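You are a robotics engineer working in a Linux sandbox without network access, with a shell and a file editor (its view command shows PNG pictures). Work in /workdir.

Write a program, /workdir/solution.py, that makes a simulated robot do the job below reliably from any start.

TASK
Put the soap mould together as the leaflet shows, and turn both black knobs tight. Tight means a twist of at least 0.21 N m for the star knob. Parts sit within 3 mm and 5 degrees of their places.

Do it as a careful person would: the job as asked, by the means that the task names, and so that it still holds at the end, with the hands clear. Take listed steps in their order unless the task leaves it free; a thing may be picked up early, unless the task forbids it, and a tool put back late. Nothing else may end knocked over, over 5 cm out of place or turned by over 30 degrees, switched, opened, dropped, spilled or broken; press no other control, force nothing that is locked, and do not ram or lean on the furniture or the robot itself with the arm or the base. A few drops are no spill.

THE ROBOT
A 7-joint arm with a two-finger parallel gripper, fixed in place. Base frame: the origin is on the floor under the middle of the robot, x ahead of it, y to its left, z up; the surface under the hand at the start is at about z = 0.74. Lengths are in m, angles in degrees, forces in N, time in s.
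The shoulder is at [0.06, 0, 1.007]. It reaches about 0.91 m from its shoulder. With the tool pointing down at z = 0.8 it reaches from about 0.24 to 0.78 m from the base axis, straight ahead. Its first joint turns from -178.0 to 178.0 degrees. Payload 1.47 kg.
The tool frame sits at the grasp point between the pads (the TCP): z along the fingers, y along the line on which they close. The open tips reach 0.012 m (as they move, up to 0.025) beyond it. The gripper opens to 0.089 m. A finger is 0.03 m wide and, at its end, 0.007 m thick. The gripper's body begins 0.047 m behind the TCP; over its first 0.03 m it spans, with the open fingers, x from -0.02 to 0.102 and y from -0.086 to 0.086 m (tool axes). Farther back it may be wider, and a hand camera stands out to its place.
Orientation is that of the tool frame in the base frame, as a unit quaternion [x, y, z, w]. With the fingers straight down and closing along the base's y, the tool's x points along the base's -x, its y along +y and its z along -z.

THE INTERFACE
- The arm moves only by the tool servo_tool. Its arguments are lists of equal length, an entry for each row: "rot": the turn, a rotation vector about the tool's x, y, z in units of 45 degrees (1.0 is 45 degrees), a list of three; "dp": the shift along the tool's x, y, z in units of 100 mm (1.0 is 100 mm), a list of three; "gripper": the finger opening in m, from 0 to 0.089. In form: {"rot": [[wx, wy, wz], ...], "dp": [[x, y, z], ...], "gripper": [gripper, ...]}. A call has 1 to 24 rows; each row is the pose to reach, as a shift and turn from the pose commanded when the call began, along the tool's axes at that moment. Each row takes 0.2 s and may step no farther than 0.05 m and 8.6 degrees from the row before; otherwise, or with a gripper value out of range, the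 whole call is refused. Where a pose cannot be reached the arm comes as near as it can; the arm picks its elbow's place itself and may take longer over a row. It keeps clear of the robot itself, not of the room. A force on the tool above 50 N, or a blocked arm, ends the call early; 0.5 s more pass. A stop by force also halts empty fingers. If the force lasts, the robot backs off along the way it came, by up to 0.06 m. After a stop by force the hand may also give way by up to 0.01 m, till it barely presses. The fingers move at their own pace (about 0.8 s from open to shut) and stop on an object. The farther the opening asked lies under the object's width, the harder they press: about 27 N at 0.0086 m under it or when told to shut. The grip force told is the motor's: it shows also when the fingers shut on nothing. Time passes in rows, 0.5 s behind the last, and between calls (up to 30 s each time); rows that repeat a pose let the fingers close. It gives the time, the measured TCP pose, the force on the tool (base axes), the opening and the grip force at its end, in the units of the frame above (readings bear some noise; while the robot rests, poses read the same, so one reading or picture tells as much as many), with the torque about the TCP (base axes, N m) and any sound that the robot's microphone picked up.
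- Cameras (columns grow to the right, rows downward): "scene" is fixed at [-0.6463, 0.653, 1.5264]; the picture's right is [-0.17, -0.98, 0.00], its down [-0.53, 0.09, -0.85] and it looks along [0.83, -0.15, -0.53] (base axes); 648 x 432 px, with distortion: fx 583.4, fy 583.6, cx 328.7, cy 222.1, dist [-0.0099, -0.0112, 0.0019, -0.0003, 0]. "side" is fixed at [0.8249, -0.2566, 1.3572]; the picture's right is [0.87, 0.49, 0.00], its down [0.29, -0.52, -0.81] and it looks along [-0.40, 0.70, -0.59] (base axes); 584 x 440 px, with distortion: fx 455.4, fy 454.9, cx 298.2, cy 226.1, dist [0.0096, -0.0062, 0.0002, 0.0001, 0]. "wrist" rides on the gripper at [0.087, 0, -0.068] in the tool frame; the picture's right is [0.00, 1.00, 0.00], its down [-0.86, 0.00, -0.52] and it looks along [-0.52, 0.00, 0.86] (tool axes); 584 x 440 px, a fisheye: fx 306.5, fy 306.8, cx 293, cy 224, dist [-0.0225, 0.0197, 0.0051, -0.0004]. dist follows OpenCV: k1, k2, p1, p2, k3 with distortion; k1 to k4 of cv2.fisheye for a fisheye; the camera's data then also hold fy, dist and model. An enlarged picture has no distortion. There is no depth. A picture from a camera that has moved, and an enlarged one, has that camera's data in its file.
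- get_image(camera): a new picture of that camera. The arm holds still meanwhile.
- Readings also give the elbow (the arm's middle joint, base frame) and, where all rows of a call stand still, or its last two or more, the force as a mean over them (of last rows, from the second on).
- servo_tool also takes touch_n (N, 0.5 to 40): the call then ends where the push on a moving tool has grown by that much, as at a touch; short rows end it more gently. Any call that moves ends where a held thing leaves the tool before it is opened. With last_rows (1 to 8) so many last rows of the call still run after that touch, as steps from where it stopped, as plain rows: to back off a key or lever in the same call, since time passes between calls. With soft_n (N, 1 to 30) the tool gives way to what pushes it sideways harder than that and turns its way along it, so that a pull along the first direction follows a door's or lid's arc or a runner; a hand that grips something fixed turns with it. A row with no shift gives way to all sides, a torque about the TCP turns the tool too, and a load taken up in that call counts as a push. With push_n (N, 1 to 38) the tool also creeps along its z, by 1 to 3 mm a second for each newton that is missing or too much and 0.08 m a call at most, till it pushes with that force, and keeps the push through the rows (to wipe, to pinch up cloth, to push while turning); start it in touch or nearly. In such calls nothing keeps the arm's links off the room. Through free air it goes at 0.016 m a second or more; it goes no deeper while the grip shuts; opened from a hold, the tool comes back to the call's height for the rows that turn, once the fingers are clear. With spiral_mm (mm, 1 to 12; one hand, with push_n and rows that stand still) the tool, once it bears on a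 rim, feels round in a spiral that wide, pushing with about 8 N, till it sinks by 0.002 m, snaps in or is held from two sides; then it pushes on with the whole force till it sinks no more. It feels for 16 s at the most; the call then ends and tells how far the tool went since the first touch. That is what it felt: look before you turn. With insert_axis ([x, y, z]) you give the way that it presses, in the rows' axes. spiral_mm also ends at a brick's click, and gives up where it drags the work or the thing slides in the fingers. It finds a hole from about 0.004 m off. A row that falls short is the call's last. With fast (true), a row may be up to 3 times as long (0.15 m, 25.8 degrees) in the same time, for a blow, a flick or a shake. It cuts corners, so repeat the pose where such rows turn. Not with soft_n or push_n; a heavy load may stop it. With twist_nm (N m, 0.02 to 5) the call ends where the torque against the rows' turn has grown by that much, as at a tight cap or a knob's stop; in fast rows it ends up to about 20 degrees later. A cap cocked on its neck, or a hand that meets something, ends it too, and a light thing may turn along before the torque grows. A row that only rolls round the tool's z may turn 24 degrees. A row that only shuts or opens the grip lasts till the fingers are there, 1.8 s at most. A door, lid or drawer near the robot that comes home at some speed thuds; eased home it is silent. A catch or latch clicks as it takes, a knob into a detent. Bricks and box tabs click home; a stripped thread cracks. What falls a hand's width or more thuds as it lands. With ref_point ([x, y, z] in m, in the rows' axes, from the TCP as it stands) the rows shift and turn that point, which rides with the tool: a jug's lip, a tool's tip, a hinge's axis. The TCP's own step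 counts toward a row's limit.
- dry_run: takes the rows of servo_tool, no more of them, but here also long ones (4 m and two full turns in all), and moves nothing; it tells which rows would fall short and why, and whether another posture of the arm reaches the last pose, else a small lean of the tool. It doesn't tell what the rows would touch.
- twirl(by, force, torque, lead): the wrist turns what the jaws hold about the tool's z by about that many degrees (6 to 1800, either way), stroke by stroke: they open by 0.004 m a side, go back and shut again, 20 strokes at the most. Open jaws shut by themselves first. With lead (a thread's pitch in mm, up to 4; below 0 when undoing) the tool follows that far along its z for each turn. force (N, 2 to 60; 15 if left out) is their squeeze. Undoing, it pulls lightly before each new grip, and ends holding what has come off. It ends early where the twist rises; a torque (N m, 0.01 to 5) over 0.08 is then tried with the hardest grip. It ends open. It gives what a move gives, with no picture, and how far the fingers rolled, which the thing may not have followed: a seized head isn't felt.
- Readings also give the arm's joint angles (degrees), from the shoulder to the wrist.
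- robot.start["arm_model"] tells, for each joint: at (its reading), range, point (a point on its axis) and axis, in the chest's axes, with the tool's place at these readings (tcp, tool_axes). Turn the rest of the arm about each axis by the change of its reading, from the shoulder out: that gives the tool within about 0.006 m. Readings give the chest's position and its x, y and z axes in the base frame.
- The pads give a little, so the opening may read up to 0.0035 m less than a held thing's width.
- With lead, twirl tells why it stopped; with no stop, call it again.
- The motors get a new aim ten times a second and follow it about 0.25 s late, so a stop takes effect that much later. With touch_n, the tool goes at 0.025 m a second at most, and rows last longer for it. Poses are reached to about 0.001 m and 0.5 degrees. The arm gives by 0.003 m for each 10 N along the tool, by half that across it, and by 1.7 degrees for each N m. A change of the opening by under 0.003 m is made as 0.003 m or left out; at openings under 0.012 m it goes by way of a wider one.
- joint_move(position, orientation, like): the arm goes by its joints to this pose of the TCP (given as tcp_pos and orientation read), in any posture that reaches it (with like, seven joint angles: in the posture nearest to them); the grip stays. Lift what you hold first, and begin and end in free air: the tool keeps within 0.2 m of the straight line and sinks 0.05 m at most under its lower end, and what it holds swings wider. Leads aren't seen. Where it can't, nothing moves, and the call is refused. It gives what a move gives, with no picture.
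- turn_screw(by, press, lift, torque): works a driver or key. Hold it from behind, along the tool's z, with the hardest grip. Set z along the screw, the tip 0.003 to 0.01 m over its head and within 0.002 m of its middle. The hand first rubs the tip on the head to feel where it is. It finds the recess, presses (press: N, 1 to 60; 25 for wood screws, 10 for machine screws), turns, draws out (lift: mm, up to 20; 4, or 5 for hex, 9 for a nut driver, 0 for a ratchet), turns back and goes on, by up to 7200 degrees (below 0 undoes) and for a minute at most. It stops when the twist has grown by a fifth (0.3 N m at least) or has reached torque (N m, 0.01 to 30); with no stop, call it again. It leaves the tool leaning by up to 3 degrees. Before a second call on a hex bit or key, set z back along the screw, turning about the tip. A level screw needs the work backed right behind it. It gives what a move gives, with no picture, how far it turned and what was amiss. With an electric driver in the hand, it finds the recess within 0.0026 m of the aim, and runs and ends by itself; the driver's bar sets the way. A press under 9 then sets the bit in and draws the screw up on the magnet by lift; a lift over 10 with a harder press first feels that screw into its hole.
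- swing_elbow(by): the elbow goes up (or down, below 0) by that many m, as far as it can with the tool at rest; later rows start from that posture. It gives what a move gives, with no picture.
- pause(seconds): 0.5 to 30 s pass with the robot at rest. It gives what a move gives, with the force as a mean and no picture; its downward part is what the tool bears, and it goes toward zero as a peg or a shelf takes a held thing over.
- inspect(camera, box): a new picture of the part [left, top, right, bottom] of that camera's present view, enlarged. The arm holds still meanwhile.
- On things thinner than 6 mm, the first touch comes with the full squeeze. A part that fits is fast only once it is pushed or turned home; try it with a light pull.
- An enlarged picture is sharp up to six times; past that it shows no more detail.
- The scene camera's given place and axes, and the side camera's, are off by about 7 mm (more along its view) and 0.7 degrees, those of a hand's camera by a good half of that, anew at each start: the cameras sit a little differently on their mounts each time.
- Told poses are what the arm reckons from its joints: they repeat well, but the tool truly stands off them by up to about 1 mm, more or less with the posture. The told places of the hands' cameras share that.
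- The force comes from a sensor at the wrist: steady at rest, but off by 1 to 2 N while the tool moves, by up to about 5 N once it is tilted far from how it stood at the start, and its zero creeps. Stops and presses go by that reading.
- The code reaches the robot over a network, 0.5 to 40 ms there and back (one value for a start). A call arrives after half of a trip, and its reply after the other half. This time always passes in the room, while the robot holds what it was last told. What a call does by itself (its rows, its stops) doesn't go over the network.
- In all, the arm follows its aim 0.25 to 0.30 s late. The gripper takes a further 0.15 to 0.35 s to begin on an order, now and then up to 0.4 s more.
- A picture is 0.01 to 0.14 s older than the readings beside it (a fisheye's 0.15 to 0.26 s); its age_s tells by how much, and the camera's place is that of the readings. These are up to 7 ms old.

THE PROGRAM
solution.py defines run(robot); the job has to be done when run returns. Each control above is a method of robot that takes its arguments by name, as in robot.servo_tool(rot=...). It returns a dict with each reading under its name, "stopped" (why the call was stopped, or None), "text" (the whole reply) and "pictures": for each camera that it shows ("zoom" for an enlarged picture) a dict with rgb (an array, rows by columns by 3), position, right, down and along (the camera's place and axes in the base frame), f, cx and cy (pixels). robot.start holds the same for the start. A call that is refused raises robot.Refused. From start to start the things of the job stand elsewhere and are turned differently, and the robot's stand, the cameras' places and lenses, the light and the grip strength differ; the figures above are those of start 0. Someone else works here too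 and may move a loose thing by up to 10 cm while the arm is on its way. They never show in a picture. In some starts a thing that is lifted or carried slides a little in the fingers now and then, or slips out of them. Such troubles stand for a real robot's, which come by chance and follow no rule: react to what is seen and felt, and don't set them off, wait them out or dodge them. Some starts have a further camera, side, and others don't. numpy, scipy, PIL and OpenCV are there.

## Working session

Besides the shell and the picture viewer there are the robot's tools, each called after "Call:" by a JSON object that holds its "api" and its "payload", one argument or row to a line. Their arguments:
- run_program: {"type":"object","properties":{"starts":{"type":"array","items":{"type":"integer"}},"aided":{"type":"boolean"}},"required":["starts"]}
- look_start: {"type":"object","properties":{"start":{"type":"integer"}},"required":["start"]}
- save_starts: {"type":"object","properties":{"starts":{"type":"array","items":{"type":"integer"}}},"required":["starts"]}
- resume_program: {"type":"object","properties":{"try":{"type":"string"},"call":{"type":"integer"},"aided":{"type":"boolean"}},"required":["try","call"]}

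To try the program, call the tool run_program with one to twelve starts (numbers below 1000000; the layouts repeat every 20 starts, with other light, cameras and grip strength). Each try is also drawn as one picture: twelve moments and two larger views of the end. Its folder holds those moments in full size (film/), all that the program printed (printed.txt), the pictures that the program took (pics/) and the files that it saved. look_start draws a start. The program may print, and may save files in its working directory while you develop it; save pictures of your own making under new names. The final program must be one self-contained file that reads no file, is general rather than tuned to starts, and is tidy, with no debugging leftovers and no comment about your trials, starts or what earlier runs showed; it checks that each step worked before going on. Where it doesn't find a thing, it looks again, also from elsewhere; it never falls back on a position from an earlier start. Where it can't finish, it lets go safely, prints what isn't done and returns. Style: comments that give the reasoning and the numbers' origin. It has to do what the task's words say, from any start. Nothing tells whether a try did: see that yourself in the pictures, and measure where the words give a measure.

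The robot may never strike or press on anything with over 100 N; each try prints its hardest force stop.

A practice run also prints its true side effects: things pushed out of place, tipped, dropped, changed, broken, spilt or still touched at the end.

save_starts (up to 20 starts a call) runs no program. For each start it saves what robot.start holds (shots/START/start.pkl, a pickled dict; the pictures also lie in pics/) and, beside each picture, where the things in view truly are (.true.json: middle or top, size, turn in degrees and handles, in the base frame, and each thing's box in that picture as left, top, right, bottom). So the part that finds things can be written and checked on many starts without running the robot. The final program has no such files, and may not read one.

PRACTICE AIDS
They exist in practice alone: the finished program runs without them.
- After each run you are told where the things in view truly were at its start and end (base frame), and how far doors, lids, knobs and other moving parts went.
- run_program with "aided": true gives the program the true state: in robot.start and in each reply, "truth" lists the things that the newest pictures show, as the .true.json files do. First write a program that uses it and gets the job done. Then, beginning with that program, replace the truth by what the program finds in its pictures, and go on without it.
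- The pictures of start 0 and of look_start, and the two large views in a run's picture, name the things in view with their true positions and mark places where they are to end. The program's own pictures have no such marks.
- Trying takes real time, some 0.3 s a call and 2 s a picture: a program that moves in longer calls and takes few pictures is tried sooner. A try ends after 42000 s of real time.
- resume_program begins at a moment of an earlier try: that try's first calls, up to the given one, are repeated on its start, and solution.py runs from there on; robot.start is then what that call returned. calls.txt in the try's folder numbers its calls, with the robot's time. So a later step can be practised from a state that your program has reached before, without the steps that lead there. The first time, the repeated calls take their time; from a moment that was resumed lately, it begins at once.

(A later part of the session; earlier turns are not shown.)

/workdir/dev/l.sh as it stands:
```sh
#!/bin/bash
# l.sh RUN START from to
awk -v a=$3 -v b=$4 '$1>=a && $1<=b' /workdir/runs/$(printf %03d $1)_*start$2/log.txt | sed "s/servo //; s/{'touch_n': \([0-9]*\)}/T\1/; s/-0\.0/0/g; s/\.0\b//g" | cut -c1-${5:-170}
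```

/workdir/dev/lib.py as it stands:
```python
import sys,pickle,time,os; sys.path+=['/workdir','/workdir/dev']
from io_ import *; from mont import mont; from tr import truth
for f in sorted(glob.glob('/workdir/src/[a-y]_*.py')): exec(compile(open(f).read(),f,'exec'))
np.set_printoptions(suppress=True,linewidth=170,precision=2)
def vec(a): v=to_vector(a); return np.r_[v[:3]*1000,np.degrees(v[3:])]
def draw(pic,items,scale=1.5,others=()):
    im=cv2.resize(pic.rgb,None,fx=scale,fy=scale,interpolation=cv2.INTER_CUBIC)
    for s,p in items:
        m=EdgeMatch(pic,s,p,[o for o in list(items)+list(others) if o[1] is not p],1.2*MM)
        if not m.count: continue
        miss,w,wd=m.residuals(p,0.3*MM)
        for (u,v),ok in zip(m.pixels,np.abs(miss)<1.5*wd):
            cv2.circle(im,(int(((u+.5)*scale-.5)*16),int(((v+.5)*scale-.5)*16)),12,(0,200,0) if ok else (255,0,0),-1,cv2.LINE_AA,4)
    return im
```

```bash
cd /workdir && python3 dev/sum.py 20 60 | grep -v SLIDE | cut -c1-170
```

```text
020_start2 DONE puts 11311 low: hove:moul=0.6@151 chec:moul=0.7@79 chec:side=0.0@124 chec:end =0.0@124
   72 PRINT NOTE drop end board 
   73 PRINT Trouble with the end board: it slipped out of the fingers.
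   113 PRINT Trouble with the end board: it could not be lined up.
   162 PRINT Trouble with the end board: it could not be lined up.
020_start4 DONE puts 131111 low: chec:divi=0.0@185
   145 M _insert servo 12  t235 [526.9 296.6 925.8] F [0.4 -0.1 -0.3] Tz0.0 w34.8 g0 j4/-63 !! heard: thud
   145 PRINT NOTE drop divider 
   146 PRINT Trouble with the divider: it slipped out of the fingers.
   181 PRINT Trouble with the divider: it lay too close to other parts.
   220 PRINT NOTE set_down [471.5 189.4 747.5] hand [60.1 0.0 -0.1] az 25
   236 PRINT NOTE set_down [477.5 183.4 810.0] hand [-29.7 -44.3 0.4] az 24
   253 PRINT NOTE set_down [444.5 210.4 772.5] hand [59.9 44.5 0.1] az 29
020_start6 NOT DONE puts 33111111111 low: chec:side=0.0@318 chec:end =0.0@148
   98 M _insert servo 10  t162 [596.8 399.0 924.8] F [0.1 0.0 0.1] Tz0.01 w40.0 g0 j29/-55 !! heard: thud
   98 PRINT NOTE drop end board 
   99 PRINT Trouble with the end board: it slipped out of the fingers.
   144 PRINT Trouble with the end board: the hand met something beside it.
   183 PRINT NOTE set_down [468.3 247.2 810.0] hand [-9.5 -45.4 0.8] az 31
   200 PRINT NOTE set_down [540.3 232.2 772.5] hand [69.9 45.1 -0.1] az 26
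   218 M insert<_insert servo 13  t393 [569.8 380.3 924.9] F [0.2 0.1 -0.1] Tz0.02 w9.9 g28 j-91/-30 !! out of reach, approached as far as the arm can: row 9 (row 9: join
   219 M insert<_insert servo 4  t394 [571.1 378.8 930.7] F [0.6 -0.3 0.0] Tz0.01 w9.9 g28 j-93/-31 !! out of reach, approached as far as the arm can: row 1 (row 1: joint
   219 PRINT Trouble with the end board: the arm cannot rise.
   249 M insert<_insert servo 13  t449 [571.4 379.5 924.8] F [0.6 0.2 0.1] Tz0.02 w9.9 g28 j-93/-31 !! out of reach, approached as far as the arm can: row 9 (row 9: joint
   250 M insert<_insert servo 4  t450 [571.2 378.9 930.8] F [0.3 0.0 -0.1] Tz0.01 w9.9 g28 j-93/-31 !! out of reach, approached as far as the arm can: row 1 (row 1: joint
   250 PRINT Trouble with the end board: the arm cannot rise.
   280 M insert<_insert servo 12  t505 [571.1 380.3 924.9] F [0.8 0.1 -0.1] Tz0.03 w9.9 g28 j-94/-31 !! out of reach, approached as far as the arm can: row 8 (row 8: join
   281 M insert<_insert servo 4  t506 [570.6 379.7 930.2] F [0.4 0.3 -0.3] Tz0.01 w9.9 g28 j-94/-31 !! out of reach, approached as far as the arm can: row 1 (row 1: joint
   281 PRINT Trouble with the end board: the arm cannot rise.
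   311 M insert<_insert servo 12  t561 [571.5 379.5 924.5] F [0.2 0.8 0.0] Tz0.01 w9.9 g28 j-91/-30 !! out of reach, approached as far as the arm can: row 8 (row 8: joint
   312 M insert<_insert servo 4  t562 [572.2 378.6 930.2] F [0.5 0.3 -0.6] Tz0.01 w9.9 g27 j-90/-30 !! out of reach, approached as far as the arm can: row 1 (row 1: joint
   312 PRINT Trouble with the end board: the arm cannot rise.
   342 M insert<_insert servo 12  t618 [572.0 378.6 924.9] F [0.6 0.2 -0.1] Tz0.02 w9.9 g28 j-90/-30 !! out of reach, approached as far as the arm can: row 8 (row 8: join
   343 M insert<_insert servo 4  t618 [572.5 377.8 931.3] F [0.5 0.4 -0.5] Tz0.01 w9.9 g28 j-90/-30 !! out of reach, approached as far as the arm can: row 1 (row 1: joint
   343 PRINT Trouble with the end board: the arm cannot rise.
   373 M insert<_insert servo 12  t674 [571.9 379.2 925.4] F [0.7 0.1 0.0] Tz0.01 w9.9 g28 j-90/-30 !! out of reach, approached as far as the arm can: row 8 (row 8: joint
   374 M insert<_insert servo 4  t675 [572.8 378.2 934.1] F [0.6 0.0 -0.2] Tz0.02 w9.9 g28 j-90/-30 !! out of reach, approached as far as the arm can: row 1 (row 1: joint
   374 PRINT Trouble with the end board: the arm cannot rise.
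   404 M insert<_insert servo 12  t730 [571.0 378.6 924.5] F [0.5 1.0 -0.4] Tz0.01 w9.9 g28 j-89/-29 !! out of reach, approached as far as the arm can: row 8 (row 8: join
   405 M insert<_insert servo 4  t731 [571.7 377.5 930.6] F [0.6 0.4 -0.1] Tz0.01 w9.9 g28 j-89/-29 !! out of reach, approached as far as the arm can: row 1 (row 1: joint
   405 PRINT Trouble with the end board: the arm cannot rise.
   435 M insert<_insert servo 12  t787 [574.2 376.7 925.3] F [0.5 0.3 -0.2] Tz0.01 w9.9 g27 j-88/-30 !! out of reach, approached as far as the arm can: row 8 (row 8: join
   436 M insert<_insert servo 4  t788 [573.6 375.3 934.9] F [0.7 0.0 0.1] Tz0.02 w9.9 g28 j-91/-30 !! out of reach, approached as far as the arm can: row 1 (row 1: joint 
   436 PRINT Trouble with the end board: the arm cannot rise.
   452 PRINT Stopped, as the end board failed 10 times. Not done: end board.
020_start7 NOT DONE puts 33111555155515551555155515551 low: chec:moul=0.48@359 chec:divi=0.16@423
   121 M _insert servo 7  t193 [432.5 293.2 925.1] F [0.5 0.0 0.2] Tz-0.01 w34.8 g0 j-14/18 !! heard: thud
   121 PRINT NOTE drop divider 
   122 PRINT Trouble with the divider: it slipped out of the fingers.
   195 PRINT Trouble with the divider: the hand met something beside it.
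   231 PRINT Trouble with the divider: the hand met something beside it.
   261 PRINT NOTE set_down [427.7 168.6 810.0] hand [71.0 -44.7 1.3] az 25
   270 M take<stand_up servo 23  t470 [449.8 224.0 951.8] F [0.4 0.2 -0.1] Tz-0.04 w28.8 g0 j-90/5 !! out of reach, approached as far as the arm can: row 2 (row 2: joint 
   271 M take<stand_up servo 3  t470 [451.0 222.2 960.3] F [0.9 0.7 -0.5] Tz-0.06 w28.8 g0 j-90/5 !! out of reach, approached as far as the arm can: row 1 (row 1: joint 1
   271 PRINT Trouble with the divider: the arm cannot rise.
   272 M withdraw servo 7  t471 [450.8 222.2 961.5] F [0.7 0.7 -0.6] Tz-0.06 w28.8 g0 j-90/5 !! out of reach, approached as far as the arm can: row 1 (row 1: joint 1 at i
   273 M search_at<search servo 20  t472 [452.5 220.3 972.9] F [0.8 0.3 -0.5] Tz-0.07 w88.8 g0 j-91/4 !! out of reach, approached as far as the arm can: row 1 (row 1: joi
   274 M search_at<search servo 2  t473 [453.5 217.7 982.4] F [0.8 0.3 -0.5] Tz-0.05 w88.8 g0 j-91/3 !! out of reach, approached as far as the arm can: row 1 (row 1: join
   274 PRINT Trouble with the divider: the arm cannot rise.
   275 M withdraw servo 8  t474 [453.5 217.6 983.5] F [0.7 0.5 -0.4] Tz-0.05 w88.8 g0 j-91/3 !! out of reach, approached as far as the arm can: row 1 (row 1: joint 1 at i
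   276 M search_at<search servo 20  t475 [454.8 216.8 988.7] F [0.6 0.3 -0.4] Tz-0.04 w88.8 g0 j-90/3 !! out of reach, approached as far as the arm can: row 1 (row 1: joi
   277 M search_at<search servo 2  t476 [455.1 215.1 994.1] F [0.5 0.5 -0.6] Tz-0.03 w88.8 g0 j-90/2 !! out of reach, approached as far as the arm can: row 1 (row 1: join
   304 PRINT NOTE set_down [517.7 138.6 772.5] hand [-30.0 45.3 -0.0] az 17
   332 PRINT PUT False calls 5 [-0.1 -0.9 -26.9]
   342 PRINT PUT False calls 5 [0.4 -0.5 -26.8]
   352 PRINT PUT False calls 5 [1.2 -1.0 -26.5]
   353 PRINT Trouble with the divider: it would not go in.
   392 PRINT PUT False calls 5 [0.9 -0.6 -27.4]
   402 PRINT PUT False calls 5 [0.1 -0.6 -26.6]
   412 PRINT PUT False calls 5 [0.9 -0.6 -27.1]
   413 PRINT Trouble with the divider: it would not go in.
   452 PRINT PUT False calls 5 [1.1 -0.4 -26.2]
   462 PRINT PUT False calls 5 [1.0 -0.6 -26.6]
   472 PRINT PUT False calls 5 [0.4 0.1 -26.4]
   473 PRINT Trouble with the divider: it would not go in.
   512 PRINT PUT False calls 5 [0.3 0.4 -27.1]
   522 PRINT PUT False calls 5 [0.4 -0.2 -26.6]
   532 PRINT PUT False calls 5 [0.5 -0.3 -26.7]
   533 PRINT Trouble with the divider: it would not go in.
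   572 PRINT PUT False calls 5 [1.2 0.0 -26.6]
   582 PRINT PUT False calls 5 [0.8 -0.2 -26.5]
   592 PRINT PUT False calls 5 [0.8 -0.3 -26.5]
   593 PRINT Trouble with the divider: it would not go in.
   632 PRINT PUT False calls 5 [1.6 -0.3 -27.0]
   642 PRINT PUT False calls 5 [0.5 -0.2 -26.9]
   652 PRINT PUT False calls 5 [0.5 -0.1 -27.3]
   653 PRINT Trouble with the divider: it would not go in.
   669 PRINT Stopped, as the divider failed 10 times. Not done: divider.
020_start8 DONE puts 115511 low: chec:side=0.7@124 chec:end =0.14@128
   86 PRINT PUT False calls 5 [1.1 0.4 -27.7]
   96 PRINT PUT False calls 5 [0.2 0.6 -27.4]
   119 M _insert servo 12  t195 [462.6 -58.3 924.4] F [0.2 0.2 -0.1] Tz0.0 w40.0 g0 j22/-76 !! heard: thud
   119 PRINT NOTE drop end board 
   120 PRINT Trouble with the end board: it slipped out of the fingers.
   159 PRINT NOTE set_down [433.4 -92.4 810.0] hand [-29.8 -44.8 0.1] az -14
   176 PRINT NOTE set_down [415.4 -101.4 772.5] hand [29.8 44.9 0.1] az -16
020_start9 DONE puts 31 low: sear:side=0.26@78 chec:side=0.18@42
   29 M _insert servo 14  t51 [364.8 305.5 925.9] F [0.2 -0.5 -0.3] Tz-0.01 w40.5 g0 j11/36 !! heard: thud
   29 PRINT NOTE drop side board 
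   30 PRINT Trouble with the side board: it slipped out of the fingers.
020_start14 DONE puts 1 low: chec:side=0.68@56
   51 M _insert servo 11  t84 [336.8 350.4 924.8] F [-0.2 -0.2 -0.1] Tz-0.01 w39.6 g0 j0/-6 !! heard: thud
   51 PRINT NOTE drop side board 
   52 PRINT Trouble with the side board: it slipped out of the fingers.
020_start15 DONE puts 31 low: sear:side=0.28@162 chec:moul=0.62@72 chec:side=0.17@70
   29 M _insert servo 11  t50 [335.4 471.7 924.4] F [0.1 0.3 0.0] Tz0.0 w39.6 g0 j-15/31 !! heard: thud
   29 PRINT NOTE drop side board 
   30 PRINT Trouble with the side board: it slipped out of the fingers.
   66 M take<stand_up servo 8  t126 [235.8 515.6 799.7] F [0.2 -0.3 -0.0] Tz0.04 w11.6 g2 j24/138 !! stopped in row 8: the held thing left the tool; the commanded pose is
   66 PRINT Trouble with the side board: it slipped out of the fingers.
   105 PRINT NOTE set_down [190.8 456.4 845.0] hand [39.9 -45.1 -0.2] az 74
   122 PRINT NOTE set_down [241.8 462.4 775.3] hand [29.8 45.1 0.1] az 69
020_start16 DONE puts 1 low: chec:moul=0.59@72 chec:side=0.2@36 hove:moul=0.47@65
   29 PRINT NOTE drop side board 
   30 PRINT Trouble with the side board: it slipped out of the fingers.
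020_start17 NOT DONE puts 1111 low: take:end =0.7@68 chec:end =0.0@164 chec:divi=0.0@200
   122 PRINT NOTE drop divider 
   123 PRINT Trouble with the divider: it slipped out of the fingers.
   160 PRINT Trouble with the divider: it lay too close to other parts.
   196 PRINT Trouble with the divider: it lay too close to other parts.
   232 PRINT Trouble with the divider: it lay too close to other parts.
   268 PRINT Trouble with the divider: it lay too close to other parts.
   304 PRINT Trouble with the divider: it lay too close to other parts.
   340 PRINT Trouble with the divider: it lay too close to other parts.
   376 PRINT Trouble with the divider: it lay too close to other parts.
   412 PRINT Trouble with the divider: it lay too close to other parts.
   448 PRINT Trouble with the divider: it lay too close to other parts.
   462 PRINT Stopped, as the divider failed 10 times. Not done: divider, divider.
```

```bash
cd /workdir && dev/l.sh 20 14 51 56 170; echo; dev/l.sh 20 16 62 82 170 | grep -v " M "; echo; dev/l.sh 20 8 74 104 170
```

```text
51 M _insert 11  t84 [336.8 350.4 924.8] F [-0.2 -0.2 -0.1] Tz01 w39.6 g0 j0/-6 !! heard: thud
51 PRINT NOTE drop side board {'step': 1, 'at': 0.5, 'done': True}
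52 M _insert 3  t86 [337.2 350.6 924.8] F [0 -0.1 0.1] Tz0 w0 g23 j0/-6 
52 PRINT Trouble with the side board: it slipped out of the fingers.
53 M withdraw 1  t86 [337.2 350.6 924.8] F [0.1 -0.2 0.2] Tz01 w0 g23 j0/-6 
54 M withdraw 3  t88 [338.4 350.8 926] F [-0.1 -0.2 0.1] Tz0 w4.1 g0 j0/-6 
55 M withdraw 8  t90 [337.7 350.6 965.5] F [-0.2 -0.2 0.1] Tz01 w4.1 g0 j1/-6 
56   TRUE mould side board [289 402 770] 47 0
56   fit track<check mould 0.74 n958 d [-0.1 0.2 0.1 0 0 0] @ [371.3 320 756.1] 58
56   fit shows_seated<check side board 0.76 n405 d [1 0.6 1 0 -0.5 0.1] @ [409.5 297.3 781.4] 58.2
56   fit shows_seated<check side board 0.68 n280 d [0.4 0.1 -0.3 0.1 -0.1 -0.1] @ [333.3 344.2 780.1] 57.9
56 PRINT The mould is together and both knobs are tight.

63   fit held<hover side board 0.90 n175 d [0.2 0.2 -0.9 0 0.3 0.2] @ [446.6 97.2 899.5] -82
63   fit track<hover mould 0.53 n690 d [0.2 0.4 -0.2 0 0 -0.4] @ [490.6 102.8 757.3] 97.7
65   fit held<hover side board 0.94 n176 d [0.3 0.2 -1 -0.1 0.1 0.3] @ [445.5 97.4 793.5] -82.5
65   fit track<hover mould 0.47 n426 d [-0.3 -0.5 0.3 0 0 0.3] @ [491.2 102.6 757.6] 98
67 PRINT PUT True calls 1 [0.2 0 -0.4]
72   TRUE mould side board [446 97 782] 98 0
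72   fit track<check mould 0.59 n798 d [0.2 -0.3 -0.2 0 0 0.1] @ [491.5 102.8 757.3] 98.1
74   fit track<check mould 0.59 n894 d [0.2 -0.1 -0.1 0 0 0.2] @ [491.3 102.8 757.4] 98.1
76   find find_in<seek mould 0.64 n1207[491.1 101.9 757.2]98/0
78   fit track<check mould 0.62 n1035 d [0.8 0.1 -0.2 0 0 0] @ [490.9 102.7 757.3] 98
78   fit shows_seated<check side board 0.33 n409 d [0 1.6 -0.8 -0.7 0 -0.4] @ [533.9 108.7 780.8] 97.6
78   fit shows_seated<check side board 0.80 n409 d [0.3 0.4 -0.2 0.1 0.2 0] @ [445.9 96.6 781.4] 98
80   fit track<check mould 0.63 n1508 d [0 -0.1 -0.1 0 0 -0.1] @ [491 102.6 757.2] 97.9
80   fit shows_seated<check side board 0.37 n410 d [-0.1 2 0.6 -0.2 -0.3 0.6] @ [533.6 108.5 782.1] 98.6
82   fit track<check mould 0.71 n1325 d [0 -0.1 0 0 0 0.2] @ [491.1 102.6 757.2] 98.1
82   fit shows_seated<check side board 0.62 n346 d [-0.4 -1.7 -0.8 1.5 0.3 0.1] @ [537.4 108.9 780.7] 98.3
82 PRINT The mould is together and both knobs are tight.

74 M take 3  t116 [512.3 -236.5 796] F [0 -0.2 -0.1] Tz0 w10 g24 j7/-43 
75 M take 8 T7 t118 [512.1 -237 821.3] F [-0.1 0.1 -0.9] Tz0 w10 g24 j7/-44 
76   fit held<take end board 0.98 n86 d [-0.6 0 0.5 0 0.2 -0.1] @ [491.8 -244.2 797.6] 18.9
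77 M insert<_insert 15  t121 [590.2 48.8 925] F [0 0.2 -1.2] Tz0.01 w10 g24 j27/-73 
78   fit held<hover end board 0.98 n84 d [-3.6 0.1 1.9 -0.1 0.8 -0.1] @ [587.1 24.8 902.5] 83.7
78   fit track<hover mould 0.82 n1281 d [-0.6 0.7 -0.4 0 0 0.5] @ [506 36 756.9] 173.9
79 M hover<insert 7  t124 [590.6 50.9 868.5] F [0.4 0.2 -1] Tz0 w10 g24 j26/-72 
80   fit held<hover end board 0.98 n84 d [-4.6 0.2 -0.4 -0.1 0.3 -0.1] @ [587.2 25.8 842.9] 83.7
80   fit held<hover end board 0.98 n84 d [-0.6 0.1 -1.4 0 -0.3 0] @ [587.3 26.3 843.9] 83.7
80   fit track<hover mould 0.86 n1103 d [0.6 -0.4 0.1 0 0 -0.5] @ [505.4 36.5 756.9] 173.4
81 M hover<insert 2  t125 [591.1 52.2 867.5] F [0.1 0.2 -1.1] Tz0.01 w10 g24 j26/-71 
82 M lower<_lower 23 T5 t128 [591.5 52.9 837.5] F [-0.2 -0.2 0] Tz0 w10 g24 j25/-70 !! stopped in row 13: TOUCH
83 M lower<_lower 15  t132 [592 53 837] F [0 -0.2 3.3] Tz0.02 w10 g24 j25/-70 
84 M lower<_lower 11 T8 t133 [591.6 53.1 837.1] F [0 -0.1 0.2] Tz0.01 w10 g23 j25/-70 !! stopped in row 3: TOUCH
85 M lower<_lower 15  t136 [592 53 837] F [-2.6 -0.3 8.3] Tz0.09 w10 g24 j25/-70 
86 M lower<_lower 10 T12 t138 [591.7 53.2 837.1] F [-0.4 -0.3 -0.1] Tz0.02 w10 g24 j25/-70 !! stopped in row 4: TOUCH
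86 PRINT PUT False calls 5 [1.1 0.4 -27.7]
87 M insert<_insert 9  t140 [590.2 52.8 875.8] F [0 0.1 -1] Tz0.01 w10 g24 j26/-71 
88   fit held<hover end board 0.98 n84 d [-4.8 0.2 -0.4 0 0.3 -0.1] @ [587 27.3 851] 83.5
88   fit held<hover end board 0.98 n82 d [0.1 0 0.4 0 0.1 0] @ [587 27.5 851.4] 83.5
88   fit track<hover mould 0.82 n1139 d [0.2 -0.2 0.6 0 0 0.1] @ [505.2 36.7 757.6] 173.6
89 M hover<insert 3  t142 [590.6 52.9 871.2] F [0 0 -1] Tz0.01 w10 g24 j26/-71 
90   fit held<hover end board 0.98 n83 d [-4.7 0.2 -0.3 -0.1 0.3 -0.1] @ [587.2 27.2 846.1] 83.4
90   fit held<hover end board 0.98 n82 d [0.3 0 0.4 0 0 0] @ [587.2 27.4 846.5] 83.4
90   fit track<hover mould 0.83 n1116 d [0.1 0 -0.1 0 0 0] @ [505.2 36.7 757.5] 173.6
91 M hover<insert 2  t143 [590.9 53 867.9] F [0 0.2 -1.1] Tz0.01 w10 g24 j25/-70 
92 M lower<_lower 23 T5 t147 [591 52.7 837.5] F [-0.3 -0.1 0] Tz0.01 w10 g24 j24/-69 !! stopped in row 14: TOUCH
93 M lower<_lower 15  t150 [591.9 52.6 837.5] F [0.6 -0.2 3] Tz01 w10 g24 j24/-70 
94 M lower<_lower 11 T8 t151 [591.4 52.9 837.5] F [0.3 -0.2 -0.1] Tz0 w10 g24 j24/-70 !! stopped in row 3: TOUCH
95 M lower<_lower 15  t155 [591.9 52.6 837.3] F [-2.2 -0.2 8.3] Tz01 w10 g24 j25/-70 
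96 M lower<_lower 10 T12 t156 [591.5 52.7 837.4] F [-0.9 0.2 0.9] Tz0.02 w10 g24 j25/-70 !! stopped in row 4: TOUCH
96 PRINT PUT False calls 5 [0.2 0.6 -27.4]
97 M insert<_insert 9  t159 [590.7 53.6 876.8] F [0.1 -0.1 -1] Tz0.01 w10 g24 j26/-71 
98   fit held<hover end board 0.98 n84 d [-2.5 0.3 1.3 0 -0.3 -0.1] @ [587.6 30.5 853.5] 83.7
98   fit held<hover end board 0.98 n82 d [0.1 0.1 0.4 0 0.2 0] @ [587.3 28.4 852.3] 83.7
98   fit track<hover mould 0.80 n1114 d [0.2 -0.3 0.1 0 0 0.1] @ [505 37.1 757.6] 173.6
99 M hover<insert 3  t160 [589.8 51.9 868.6] F [0.1 -0.1 -1.2] Tz0.01 w10 g24 j25/-70 
100   fit held<hover end board 0.98 n83 d [-3.7 0.3 1.8 -0.1 0.8 -0.1] @ [586.6 27.3 846.3] 83.7
100   fit held<hover end board 0.98 n82 d [-1.8 0 -0.6 0 0.8 0] @ [586.5 26.8 845.2] 83.7
100   fit track<hover mould 0.81 n1113 d [0.1 -0.1 0.1 0 0 0.1] @ [504.9 37.2 757.7] 173.7
101 M hover<insert 2  t162 [590.3 51.8 865.9] F [0 0.1 -0.9] Tz0 w10 g24 j25/-72 
102 M lower<_lower 23 T5 t167 [590.4 52.4 809.2] F [-0.1 -0.5 0.5] Tz0 w10 g24 j23/-69 !! stopped in row 23: TOUCH
102 PRINT PUT True calls 1 [0.1 -0.1 -0.9]
103 M insert<_insert 1  t168 [590.4 52.4 809.2] F [-0.3 -0.3 0.6] Tz01 w10 g24 j23/-69 
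104 M insert<_insert 3  t169 [590.5 52.1 808.6] F [-0.1 0 0.1] Tz0.01 w15.1 g0 j23/-69 
```

```bash
cd /workdir && cat dev/show.py | head -40; python3 dev/show.py runs/020_start14 2 700 56 56:raw
```

```text
# usage: show.py RUN cols width call[:raw] ...   -> tmp/m.png  (fits drawn)
from lib import *
def rundir(r): return r if os.path.isdir(r) else glob.glob(f'/workdir/runs/{int(r):03d}_*')[0]
def picmap(run):
    calls=[int(l.split()[0]) for l in open(run+'/calls.txt') if l.split() and l.split()[-1] in('get_image','inspect')]
    files=sorted((f for f in glob.glob(run+'/pics/*.png') if not os.path.basename(f).startswith('000')),key=lambda f:int(os.path.basename(f).split('_')[0]))
    return dict(zip(calls,[f[:-4] for f in files]))
KINDS={k.name:k for k in list(globals().values()) if isinstance(k,Kind)}
def getpic(run,call,fits=None):
    fits=fits or pickle.load(open(run+'/fits.pkl','rb'))
    p=Picture(load(picmap(run)[call])); mine=[f for f in fits if f[0]==call]
    if mine:
        p.camera=mine[0][3]
        for boxes,q in mine[0][5]:
            s=Shape(); s.boxes=boxes; p.hidden_by.append((s,q)); p.tool=q
    def kind(f):
        if len(f)<7 or not f[6]: return KINDS[f[1]]
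        sh=plate_shape()
        for i,seat in f[6].items(): sh.add_shape(STEPS[i].kind.shape,seat)
        return Kind('mould',(250,150,0),lambda s:sh,any_colour)
    return p,[(kind(f),f[2]) for f in mine if f[1]]
if __name__=='__main__':
    run=rundir(sys.argv[1]); cols,w=int(sys.argv[2]),int(sys.argv[3]); ims=[]
    for a in sys.argv[4:]:
        p,items=getpic(run,int(a.split(':')[0]))
        im=draw(p,[] if ':' in a else [(k.shape,q) for k,q in items],w/p.size[0]); cv2.putText(im,a,(5,20),0,0.6,(255,255,0),2); ims.append(im)
    mont(ims,'/workdir/tmp/m.png',cols,w)
```

View /workdir/tmp/m.png

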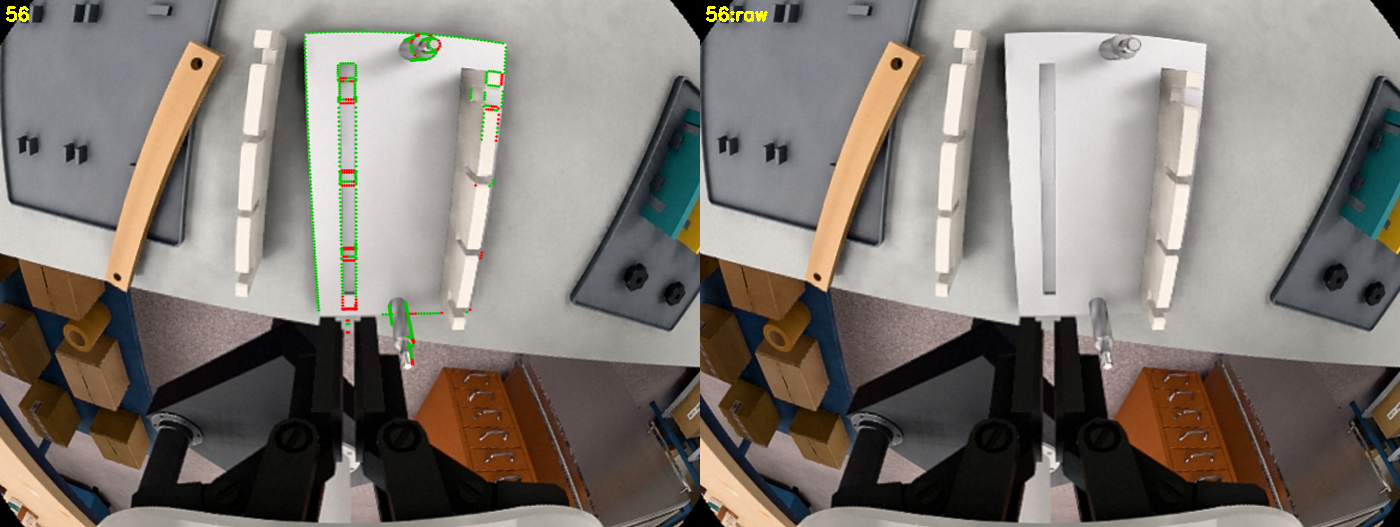

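```bash
cd /workdir && dev/l.sh 20 2 73 113 150 | grep -v " M \|find" | tail -24; echo; dev/l.sh 20 17 150 162 170 | grep -v "find"; grep TRUE runs/020_start17/log.txt | tail -4;  echo; dev/l.sh 20 7 123 325 150 | grep "TRUE\|search_at<search div\|fit take\|held" | tail -32
```

```text
81   fit shows_seated<check end board 0.17 n132 d [1.9 -0.9 -0.3 0.1 0 0] @ [409.2 455.9 784.1] -134.1
83   fit track<check mould 0.71 n1319 d [0.3 -0.3 0.2 0 0 0.1] @ [351.3 515 757] 136
83   fit shows_seated<check end board 0.18 n134 d [-2 -0.9 0.2 0.1 -0.1 -0.1] @ [412 459.2 784.7] -134.1
85   fit track<check mould 0.75 n1238 d [-0.3 0.3 -0.2 0 0 0] @ [351.3 514.6 756.9] 136
85   fit shows_seated<check end board 0.13 n122 d [-1.5 -0.8 -0.3 0.1 -0.1 -0.1] @ [411.7 458.4 784.1] -134.1
89   fit search_at<search end board 0.88 n230 d [-0.4 -0.9 -3.2 0.8 0.3 -0.2] @ [581.2 273.5 771.3] 42.9
91   TRUE yellow t-shirt [811 -18 775] None None
91   fit search_at<search end board 0.87 n230 d [0.9 1 -0.2 1 -0.1 0] @ [581.2 274.8 771.1] 43
93   fit take end board 0.97 n140 d [-1.4 -1 0.6 -0.6 -0.1 0] @ [580.9 273.2 771.8] 43
95   fit take end board 0.97 n140 d [0.1 0.3 -0.1 0.1 0.2 0] @ [580.8 273.4 771.6] 43
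100   fit held<take end board 0.97 n97 d [-0.5 0 -0.1 -0.1 0 0.1] @ [580.3 273.2 796.4] 43.2
102   fit held<hover end board 0.95 n98 d [0.3 0.1 0.7 0 -0.4 0] @ [412.4 457.2 901.7] 45.7
102   fit track<hover mould 0.70 n1227 d [0.2 0.1 0.3 0 0 0] @ [351.1 514.6 757.2] 136
104   fit held<hover end board 0.97 n98 d [-0.4 0.1 0.6 0 -0.3 0] @ [412.5 455.6 848.2] 45.8
104   fit track<hover mould 0.76 n1060 d [0.5 0.1 -0.3 0 0 0] @ [350.7 514.9 756.9] 136
106   fit held<hover end board 0.96 n98 d [-0.4 0.2 0.5 -0.1 -0.1 0] @ [412.5 456 848.2] 45.7
106   fit track<hover mould 0.73 n1058 d [0.1 0 0.1 0 0 0] @ [350.6 515 756.9] 136
108   fit held<hover end board 0.98 n98 d [-0.5 0.2 0.7 -0.1 -0.3 0] @ [413 456.3 848.4] 46.1
108   fit track<hover mould 0.69 n1051 d [-0.1 0 0 0 0 0] @ [350.7 514.9 756.9] 136
110   fit held<hover end board 0.97 n98 d [-0.5 0.2 0.7 -0.1 -0.3 0] @ [413.4 456.7 848.5] 45.9
110   fit track<hover mould 0.64 n1049 d [0.4 0 0 0 0 0] @ [350.4 515.2 756.9] 136
112   fit held<hover end board 0.95 n98 d [-0.5 0.2 0.2 -0.1 0.2 0] @ [412.9 456.4 847.9] 45.9
112   fit track<hover mould 0.69 n1051 d [-0.1 0.1 0.1 0 0 0] @ [350.5 515.1 757] 136
113 PRINT Trouble with the end board: it could not be lined up.

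150 M __init__<_sv 8  t252 [473.4 193.3 1049.3] F [0.5 0.5 -0.2] Tz03 w88.7 g0 j-22/10 
152 M __init__<_sv 12  t255 [227.5 213.1 1049.2] F [-0.2 0.4 -0.4] Tz0.01 w88.7 g0 j-6/7 
154 M drag<stand_up 24  t268 [492.5 -59 895.5] F [0 0.5 -0.1] Tz0.02 w0 g23 j-18/82 
155 M drag<stand_up 5  t269 [492.1 -58.3 809.1] F [0.4 0.2 -0.5] Tz0.01 w0 g23 j-17/78 
156 M drag<stand_up 15 T3 t273 [492.6 -58.6 769.5] F [0 0.4 0.2] Tz0 w0 g22 j-16/76 !! stopped in row 15: TOUCH
157 M drag<stand_up 1  t274 [492.9 -58.6 769.5] F [-0.4 -0.2 3.7] Tz0.01 w0 g22 j-16/76 
158 M drag<stand_up 24 T8 t279 [493.9 -128.4 769.6] F [0.1 1.7 3.9] Tz07 w0 g22 j-17/66 
159 M drag<stand_up 10 T8 t280 [493.6 -129.1 769.4] F [0.7 2.8 2.2] Tz-0.15 w0 g23 j-18/66 !! stopped in row 4: TOUCH
160 M drag<stand_up 2  t281 [492.3 -130.6 796.9] F [0.3 0.4 -0.4] Tz0.01 w0 g23 j-19/67 
160 PRINT Trouble with the divider: it lay too close to other parts.
161 M withdraw 1  t282 [492.3 -131.1 796.3] F [0.3 0.3 -0.4] Tz0 w0 g22 j-19/67 
162 M withdraw 3  t284 [492.3 -131.1 796.3] F [0.3 0.3 -0.4] Tz0 w4 g0 j-19/67 
84   TRUE mould end board [389.0 -139.0 785.0] 1.0 0
106   TRUE mould end board [387.0 28.0 785.0] 1.0 0
127   TRUE mould divider [492.0 -59.0 742.0] -90.0 90
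164   TRUE mould divider [493.0 -129.0 742.0] -90.0 90

160   TRUE mould divider [318 372 785] -5 0
166   fit search_at<search divider 0.75 n289 d [-0.1 -1.8 -3.3 22 0.2 0.2] @ [546 195.8 756.8] 45.1
168   fit search_at<search divider 0.92 n275 d [0 -0.2 -0.7 -1.4 0 0] @ [545.5 196.4 756.9] 45.1
182   fit take<stand_up divider 0.87 n235 d [-0.1 -0.1 0 0.1 -0.1 0.5] @ [545.4 196.4 756.8] 44.8
184   fit take<stand_up divider 0.90 n235 d [0.2 0 0.4 0.1 0 0] @ [545.8 196.3 756.7] 44.9
202   fit search_at<search divider 0.75 n289 d [-0.5 1 -1.6 -1.2 0.1 0.3] @ [543.9 197.5 757.8] 45
204   fit search_at<search divider 0.95 n275 d [0.4 -0.5 1.2 2.5 0 -0.1] @ [544.8 197.2 756.9] 45
218   fit take<stand_up divider 0.91 n235 d [0 0.3 -0.3 1.1 0 0.4] @ [544.7 197.2 757.3] 44.9
220   fit take<stand_up divider 0.93 n235 d [-0.2 -0.1 0.1 0.1 0.1 0.1] @ [544.6 197.1 757.3] 44.9
236   TRUE mould divider [538 204 761] 45 90
238   fit search_at<search divider 0.94 n275 d [-0.7 0.6 0.3 -0.5 0.1 -0.5] @ [538 204.2 760.6] 45.1
240   fit search_at<search divider 0.97 n246 d [0.2 -0.1 -0.7 2.9 -0.1 0.2] @ [537.6 204.9 760.5] 45
254   fit take<stand_up divider 0.90 n235 d [0.1 -0.1 0 -1.9 0 -0.1] @ [537.7 205 760.5] 45
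256   fit take<stand_up divider 0.95 n235 d [-0.3 0 0.3 0.3 0.1 -0.1] @ [537.7 204.6 760.5] 45.1
261   TRUE mould divider [538 204 787] 44 91
261   fit held<take divider 0.97 n187 d [0.2 0.2 0.1 0.1 -0.9 -0.3] @ [538.3 204.9 786.4] 44.2
264   TRUE mould divider [428 169 845] -109 90
264   fit held<set_down divider 0.92 n187 d [0.4 -0.2 0.3 0.1 -0.8 0] @ [427.1 169.2 844.3] 96.5
279   TRUE mould divider [429 169 810] -110 90
281   fit search_at<search divider 0.75 n211 d [-0.4 0.2 0.4 -0.7 0.1 0.1] @ [428.2 169.8 809.2] -106.4
283   fit search_at<search divider 0.72 n211 d [1.3 -1.2 -0.4 0.3 0 -0.6] @ [429.1 170.8 807.9] 70.6
297   fit take<stand_up divider 0.95 n153 d [-1.7 1.2 0.2 -0.1 0.2 0.1] @ [428.5 169.7 809.7] 35.1
299   fit take<stand_up divider 0.89 n122 d [0.2 0.3 -0.6 0.3 0 0] @ [428.9 169.2 809.5] 23.9
304   TRUE mould divider [429 170 835] 64 90
304   fit held<take divider 0.94 n78 d [-0.4 0.2 -0.3 0 0.3 0] @ [428.9 170.1 835.2] 22
308   TRUE mould divider [517 139 808] -30 179
308   fit held<set_down divider 0.95 n78 d [-0.5 0.4 -0.3 0.1 0.3 -0.1] @ [517.3 139.8 807.3] -30
315   TRUE mould divider [517 139 772] -30 180
315   fit take divider 0.98 n153 d [-0.2 0.4 -0.9 0.1 -0.2 -0.1] @ [517.3 139.2 772] -30.1
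317   fit take divider 0.98 n153 d [-1.2 0.1 -0.7 0.1 0.4 0.1] @ [516.3 139.9 771.4] -29.9
322   fit held<take divider 0.92 n107 d [1.2 0.5 0.9 -0.1 -0.1 -0.1] @ [517.5 139.9 797.3] -30
324   fit held<hover divider 0.92 n107 d [1.2 0.5 1.1 0 -0.4 -0.1] @ [321.6 427.5 903.2] -5.5
```

```bash
cd /workdir && dev/l.sh 20 6 174 219 120 | grep " M " | awk '{print $1,$3,$NF=="" ? "" : "", $0}' | sed -E 's/^([0-9]+) ([^ ]+) .*(\[[^]]*\]) F.*( j[-0-9]+\/[-0-9]+).*/\1 \2 \3\4/' | awk 'NR%2==0'; grep -m1 "^218 M" runs/020_start6/log.txt | cut -c100-500
```

```text
177 take<stand_up [566.8 169.2 793.8] j-116/-78
180 take<stand_up [575.5 196.1 764.9] j-121/-77
182 take<stand_up [576 196.1 790.5] j-118/-75
185 set_down<_sd [490.3 243.5 908.7] j-51/11
188 set_down<_sd [490.2 243.6 869.4] j-52/9
190 set_down<_sd [490.2 243.6 869.4] j-51/8
192 take<stand_up [480.8 317.7 904] j-42/-48
196 take<stand_up [479.7 303.5 890.4] j-43/-48
198 take<stand_up [474.8 275.9 861.4] j-43/-47
201 set_down<_sd [520.4 180 836.1] j-104/-90
204 set_down<_sd [520.1 178.6 822.8] j-106/-92
206 set_down<_sd [520.9 178.9 796.6] j-111/-94
208 set_down<_sd [507.4 145.3 830.9] j-102/-92
211 take [548 252.6 831.8] j-127/-19
214 take [548 251.7 790.9] j-128/-15
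216 take [547.7 251.9 816.3] j-125/-16
219 insert<_insert [571.1 378.8 930.7] j-93/-31
! out of reach, approached as far as the arm can: row 9 (row 9: joint 1 at its end (1 is at the shoulder); short by 0.016 m and 3.0 degrees)
```

```bash
cd /workdir && dev/l.sh 20 2 100 116 150 | grep " M "; dev/l.sh 20 2 148 163 150 | grep " M \|held"; dev/l.sh 20 2 178 192 150 | grep " M \|held"; grep -h TRUE runs/020_start2/log.txt | sed -n 1,12p
```

```text
101 M insert<_insert 14  t165 [426.9 472.2 925.1] F [-0.6 0 -1] Tz0 w10.1 g28 j30/16 
103 M hover<insert 7  t167 [427.6 470.8 872.1] F [1.1 -2.4 3.7] Tz0.07 w10.1 g28 j29/18 
105 M hover<insert 3  t169 [427.6 471.2 872] F [1.3 -3.9 6.1] Tz0.08 w10.1 g28 j29/18 
107 M hover<insert 3  t170 [427.8 471.8 872.1] F [1.3 -4.8 7.2] Tz0.05 w10.1 g28 j29/17 
109 M hover<insert 3  t172 [428.3 471.9 871.9] F [2.2 -5.5 8.3] Tz0.02 w10.1 g28 j29/17 
111 M hover<insert 3  t174 [427.9 471.7 871.9] F [2.9 -5.5 9.6] Tz0.05 w10.1 g28 j29/17 
113 M hover<insert 3  t175 [427.3 472 872.1] F [3.5 -6.5 10.2] Tz0.16 w10.1 g28 j29/18 
114 M withdraw 15  t179 [591.5 290.9 832.3] F [0 0 -1.4] Tz0 w10.1 g28 j24/-5 
115 M withdraw 7  t181 [592.2 290.1 1030.1] F [0 -0.3 -1.2] Tz0 w10.1 g28 j26/-8 
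116 M withdraw joint 0 {'position': [0.4112111777382182, 0.19144374795538727, 1.03], 'like': [28.692721493382855, -20, 0, 120, 0, 80, 0], 'orientation
148 M insert<_insert 14  t244 [426 472.4 925] F [-0.3 0 -1.2] Tz0.01 w10.1 g28 j19/13 
149   fit held<hover end board 0.96 n96 d [0 0.1 -0.6 0 0.7 0] @ [411.7 457.7 899.8] 45.7
150 M hover<insert 7  t246 [427.2 472.8 873.6] F [0.5 -1.8 3.5] Tz02 w10.1 g28 j18/13 
151   fit held<hover end board 0.91 n96 d [1 0.1 0.3 0 0.2 0] @ [413.6 458.7 849.2] 46
152 M hover<insert 3  t248 [428.1 470.9 872.1] F [2.3 -2.4 4.5] Tz03 w10.1 g28 j18/13 
153   fit held<hover end board 0.92 n96 d [0.2 0.1 -0.3 0 0.7 0] @ [414 456.2 847.3] 45.8
154 M hover<insert 3  t249 [427.3 470.7 872.5] F [2.9 -3 4.6] Tz06 w10.1 g28 j18/13 
155   fit held<hover end board 0.92 n96 d [0.4 0.2 -0.2 0 0.6 0] @ [413.1 456.3 847.5] 45.8
156 M hover<insert 3  t251 [425.4 473.3 874.1] F [1.1 -1.2 6.2] Tz02 w10.1 g28 j18/13 
157   fit held<hover end board 0.96 n96 d [1.1 0.2 0.4 0 0.2 -0.1] @ [411.4 459.2 849.8] 45.8
158 M hover<insert 3  t253 [427.7 469.6 871.6] F [2.6 -2.5 7] Tz08 w10.1 g28 j18/13 
159   fit held<hover end board 0.91 n96 d [0.4 0.2 -0.1 0 0.5 -0.1] @ [413.3 454.7 847] 45.8
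160 M seek<hover 10  t256 [314.5 454.1 1027.3] F [0 -0.6 -1.2] Tz0.02 w10.1 g28 j24/-4 
162 M hover<insert 9  t258 [423.8 471.8 922.4] F [0.3 -0.2 -1.3] Tz0 w10.1 g28 j18/12 
163 M withdraw 14  t262 [594.6 286.6 838.7] F [0.2 -0.2 -1.4] Tz01 w10.1 g28 j11/-10 
179 M take 4  t291 [595.3 286.8 836.6] F [0 -0.1 -0.7] Tz0 w21.6 g0 j9/-11 
181 M take 3  t292 [595.3 286.9 836.7] F [0 -0.1 -0.6] Tz0 w21.6 g0 j9/-11 
182 M take 11 T5 t295 [594.8 286.5 795.6] F [-0.2 -0.2 -0.6] Tz01 w21.6 g0 j9/-10 
183 M take 3  t297 [594.7 286.5 795.8] F [0.1 -0.3 -0.4] Tz01 w10.1 g28 j9/-10 
184 M take 7 T7 t299 [594.9 286.6 820.9] F [-0.1 -0.3 -1.1] Tz02 w10.1 g28 j9/-11 
185   fit held<take end board 0.98 n97 d [-0.1 0 0.1 0 0.3 0] @ [579.5 272.4 796.6] 43
186 M insert<_insert 18  t303 [306.2 587.6 923.1] F [-0.2 0 -1.1] Tz0 w10.1 g27 j19/28 
187   fit held<hover end board 0.96 n98 d [-0.1 0.2 0.6 0 0.2 -0.1] @ [291.3 572.8 899.1] 45.8
188 M hover<insert 7  t306 [306 587.4 868] F [0 0 -1.3] Tz01 w10.1 g28 j18/29 
189   fit held<hover end board 0.97 n98 d [0 0.1 0.6 0 0.4 0] @ [291.6 572.5 844.2] 45.9
190 M hover<insert 2  t307 [305.9 587.8 866] F [0.1 -0.1 -1.1] Tz0.01 w10.1 g28 j18/29 
191 M lower<_lower 23 T5 t312 [306.7 587.2 809.2] F [-0.1 -0.3 0.2] Tz02 w10.1 g28 j17/30 !! stopped in row 23: TOUCH
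192 M insert<_insert 1  t313 [306.7 587.2 809.2] F [-0.1 -0.1 -0.1] Tz02 w10.1 g28 j17/30 
6   TRUE first soap mould tray [134.0 702.0 749.0] -42.0 0
20   TRUE gift box [-283.0 905.0 885.0] 45.0 0
20   TRUE small parcel [-177.0 1096.0 900.0] 45.0 0
38   TRUE mould side board [383.0 548.0 782.0] 136.0 0
60   TRUE mould side board [320.0 483.0 782.0] 136.0 0
77   TRUE mould end board [402.0 468.0 818.0] 43.0 90
91   TRUE yellow t-shirt [811.0 -18.0 775.0] None None
161   TRUE mould end board [411.0 457.0 785.0] 46.0 0
196   TRUE mould end board [293.0 572.0 786.0] 46.0 0
```

```bash
cd /workdir && dev/l.sh 20 2 86 88 200 | grep "find"; python3 dev/show.py runs/020_start2 2 700 87 77:raw
```

```text
87   find hints<search_at end board 0.92 n242[582.3 273.1 771.3]43/1 0.65 n90[427.3 460.2 772.5]43/1 0.39 n146[429.1 531.7 769.2]132/5
87   find hints<search_at end board 0.93 n240[580.8 274.5 774.5]43/1 0.65 n99[416.8 452.3 790.1]43/1 0.39 n147[374.6 470.8 784.3]43/8
87   find hints<search_at end board 0.60 n113[419.5 455.5 813.2]43/1 0.57 n242[556.8 288.9 810.4]42/1 0.36 n177[385.6 479.8 810.4]44/3
87   find hints<search_at end board 0.68 n114[414.5 450.7 840.1]43/2 0.62 n209[540.4 298.9 837.9]43/2 0.31 n222[385.3 472.1 839]43/4
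87   find hints<search_at end board 0.73 n223[583.8 271.6 755.3]43/69
87   find hints<search_at end board 0.78 n291[583.3 272 757.1]43/63 0.46 n119[389.1 467.1 763]-137/89
87   find hints<search_at end board 0.61 n248[581.6 305.9 794.1]-137/97 0.41 n141[396.8 468.1 794]-137/90
87   find hints<search_at end board 0.92 n203[401.7 468.4 816.6]-137/92 0.39 n299[570.8 296 816.8]42/92
87   find hints<search_at end board 0.65 n132[362.6 440.4 812.9]116/94 0.64 n113[437.1 500.1 808.8]-69/87 0.23 n62[412 450.3 808.3]66/91
```

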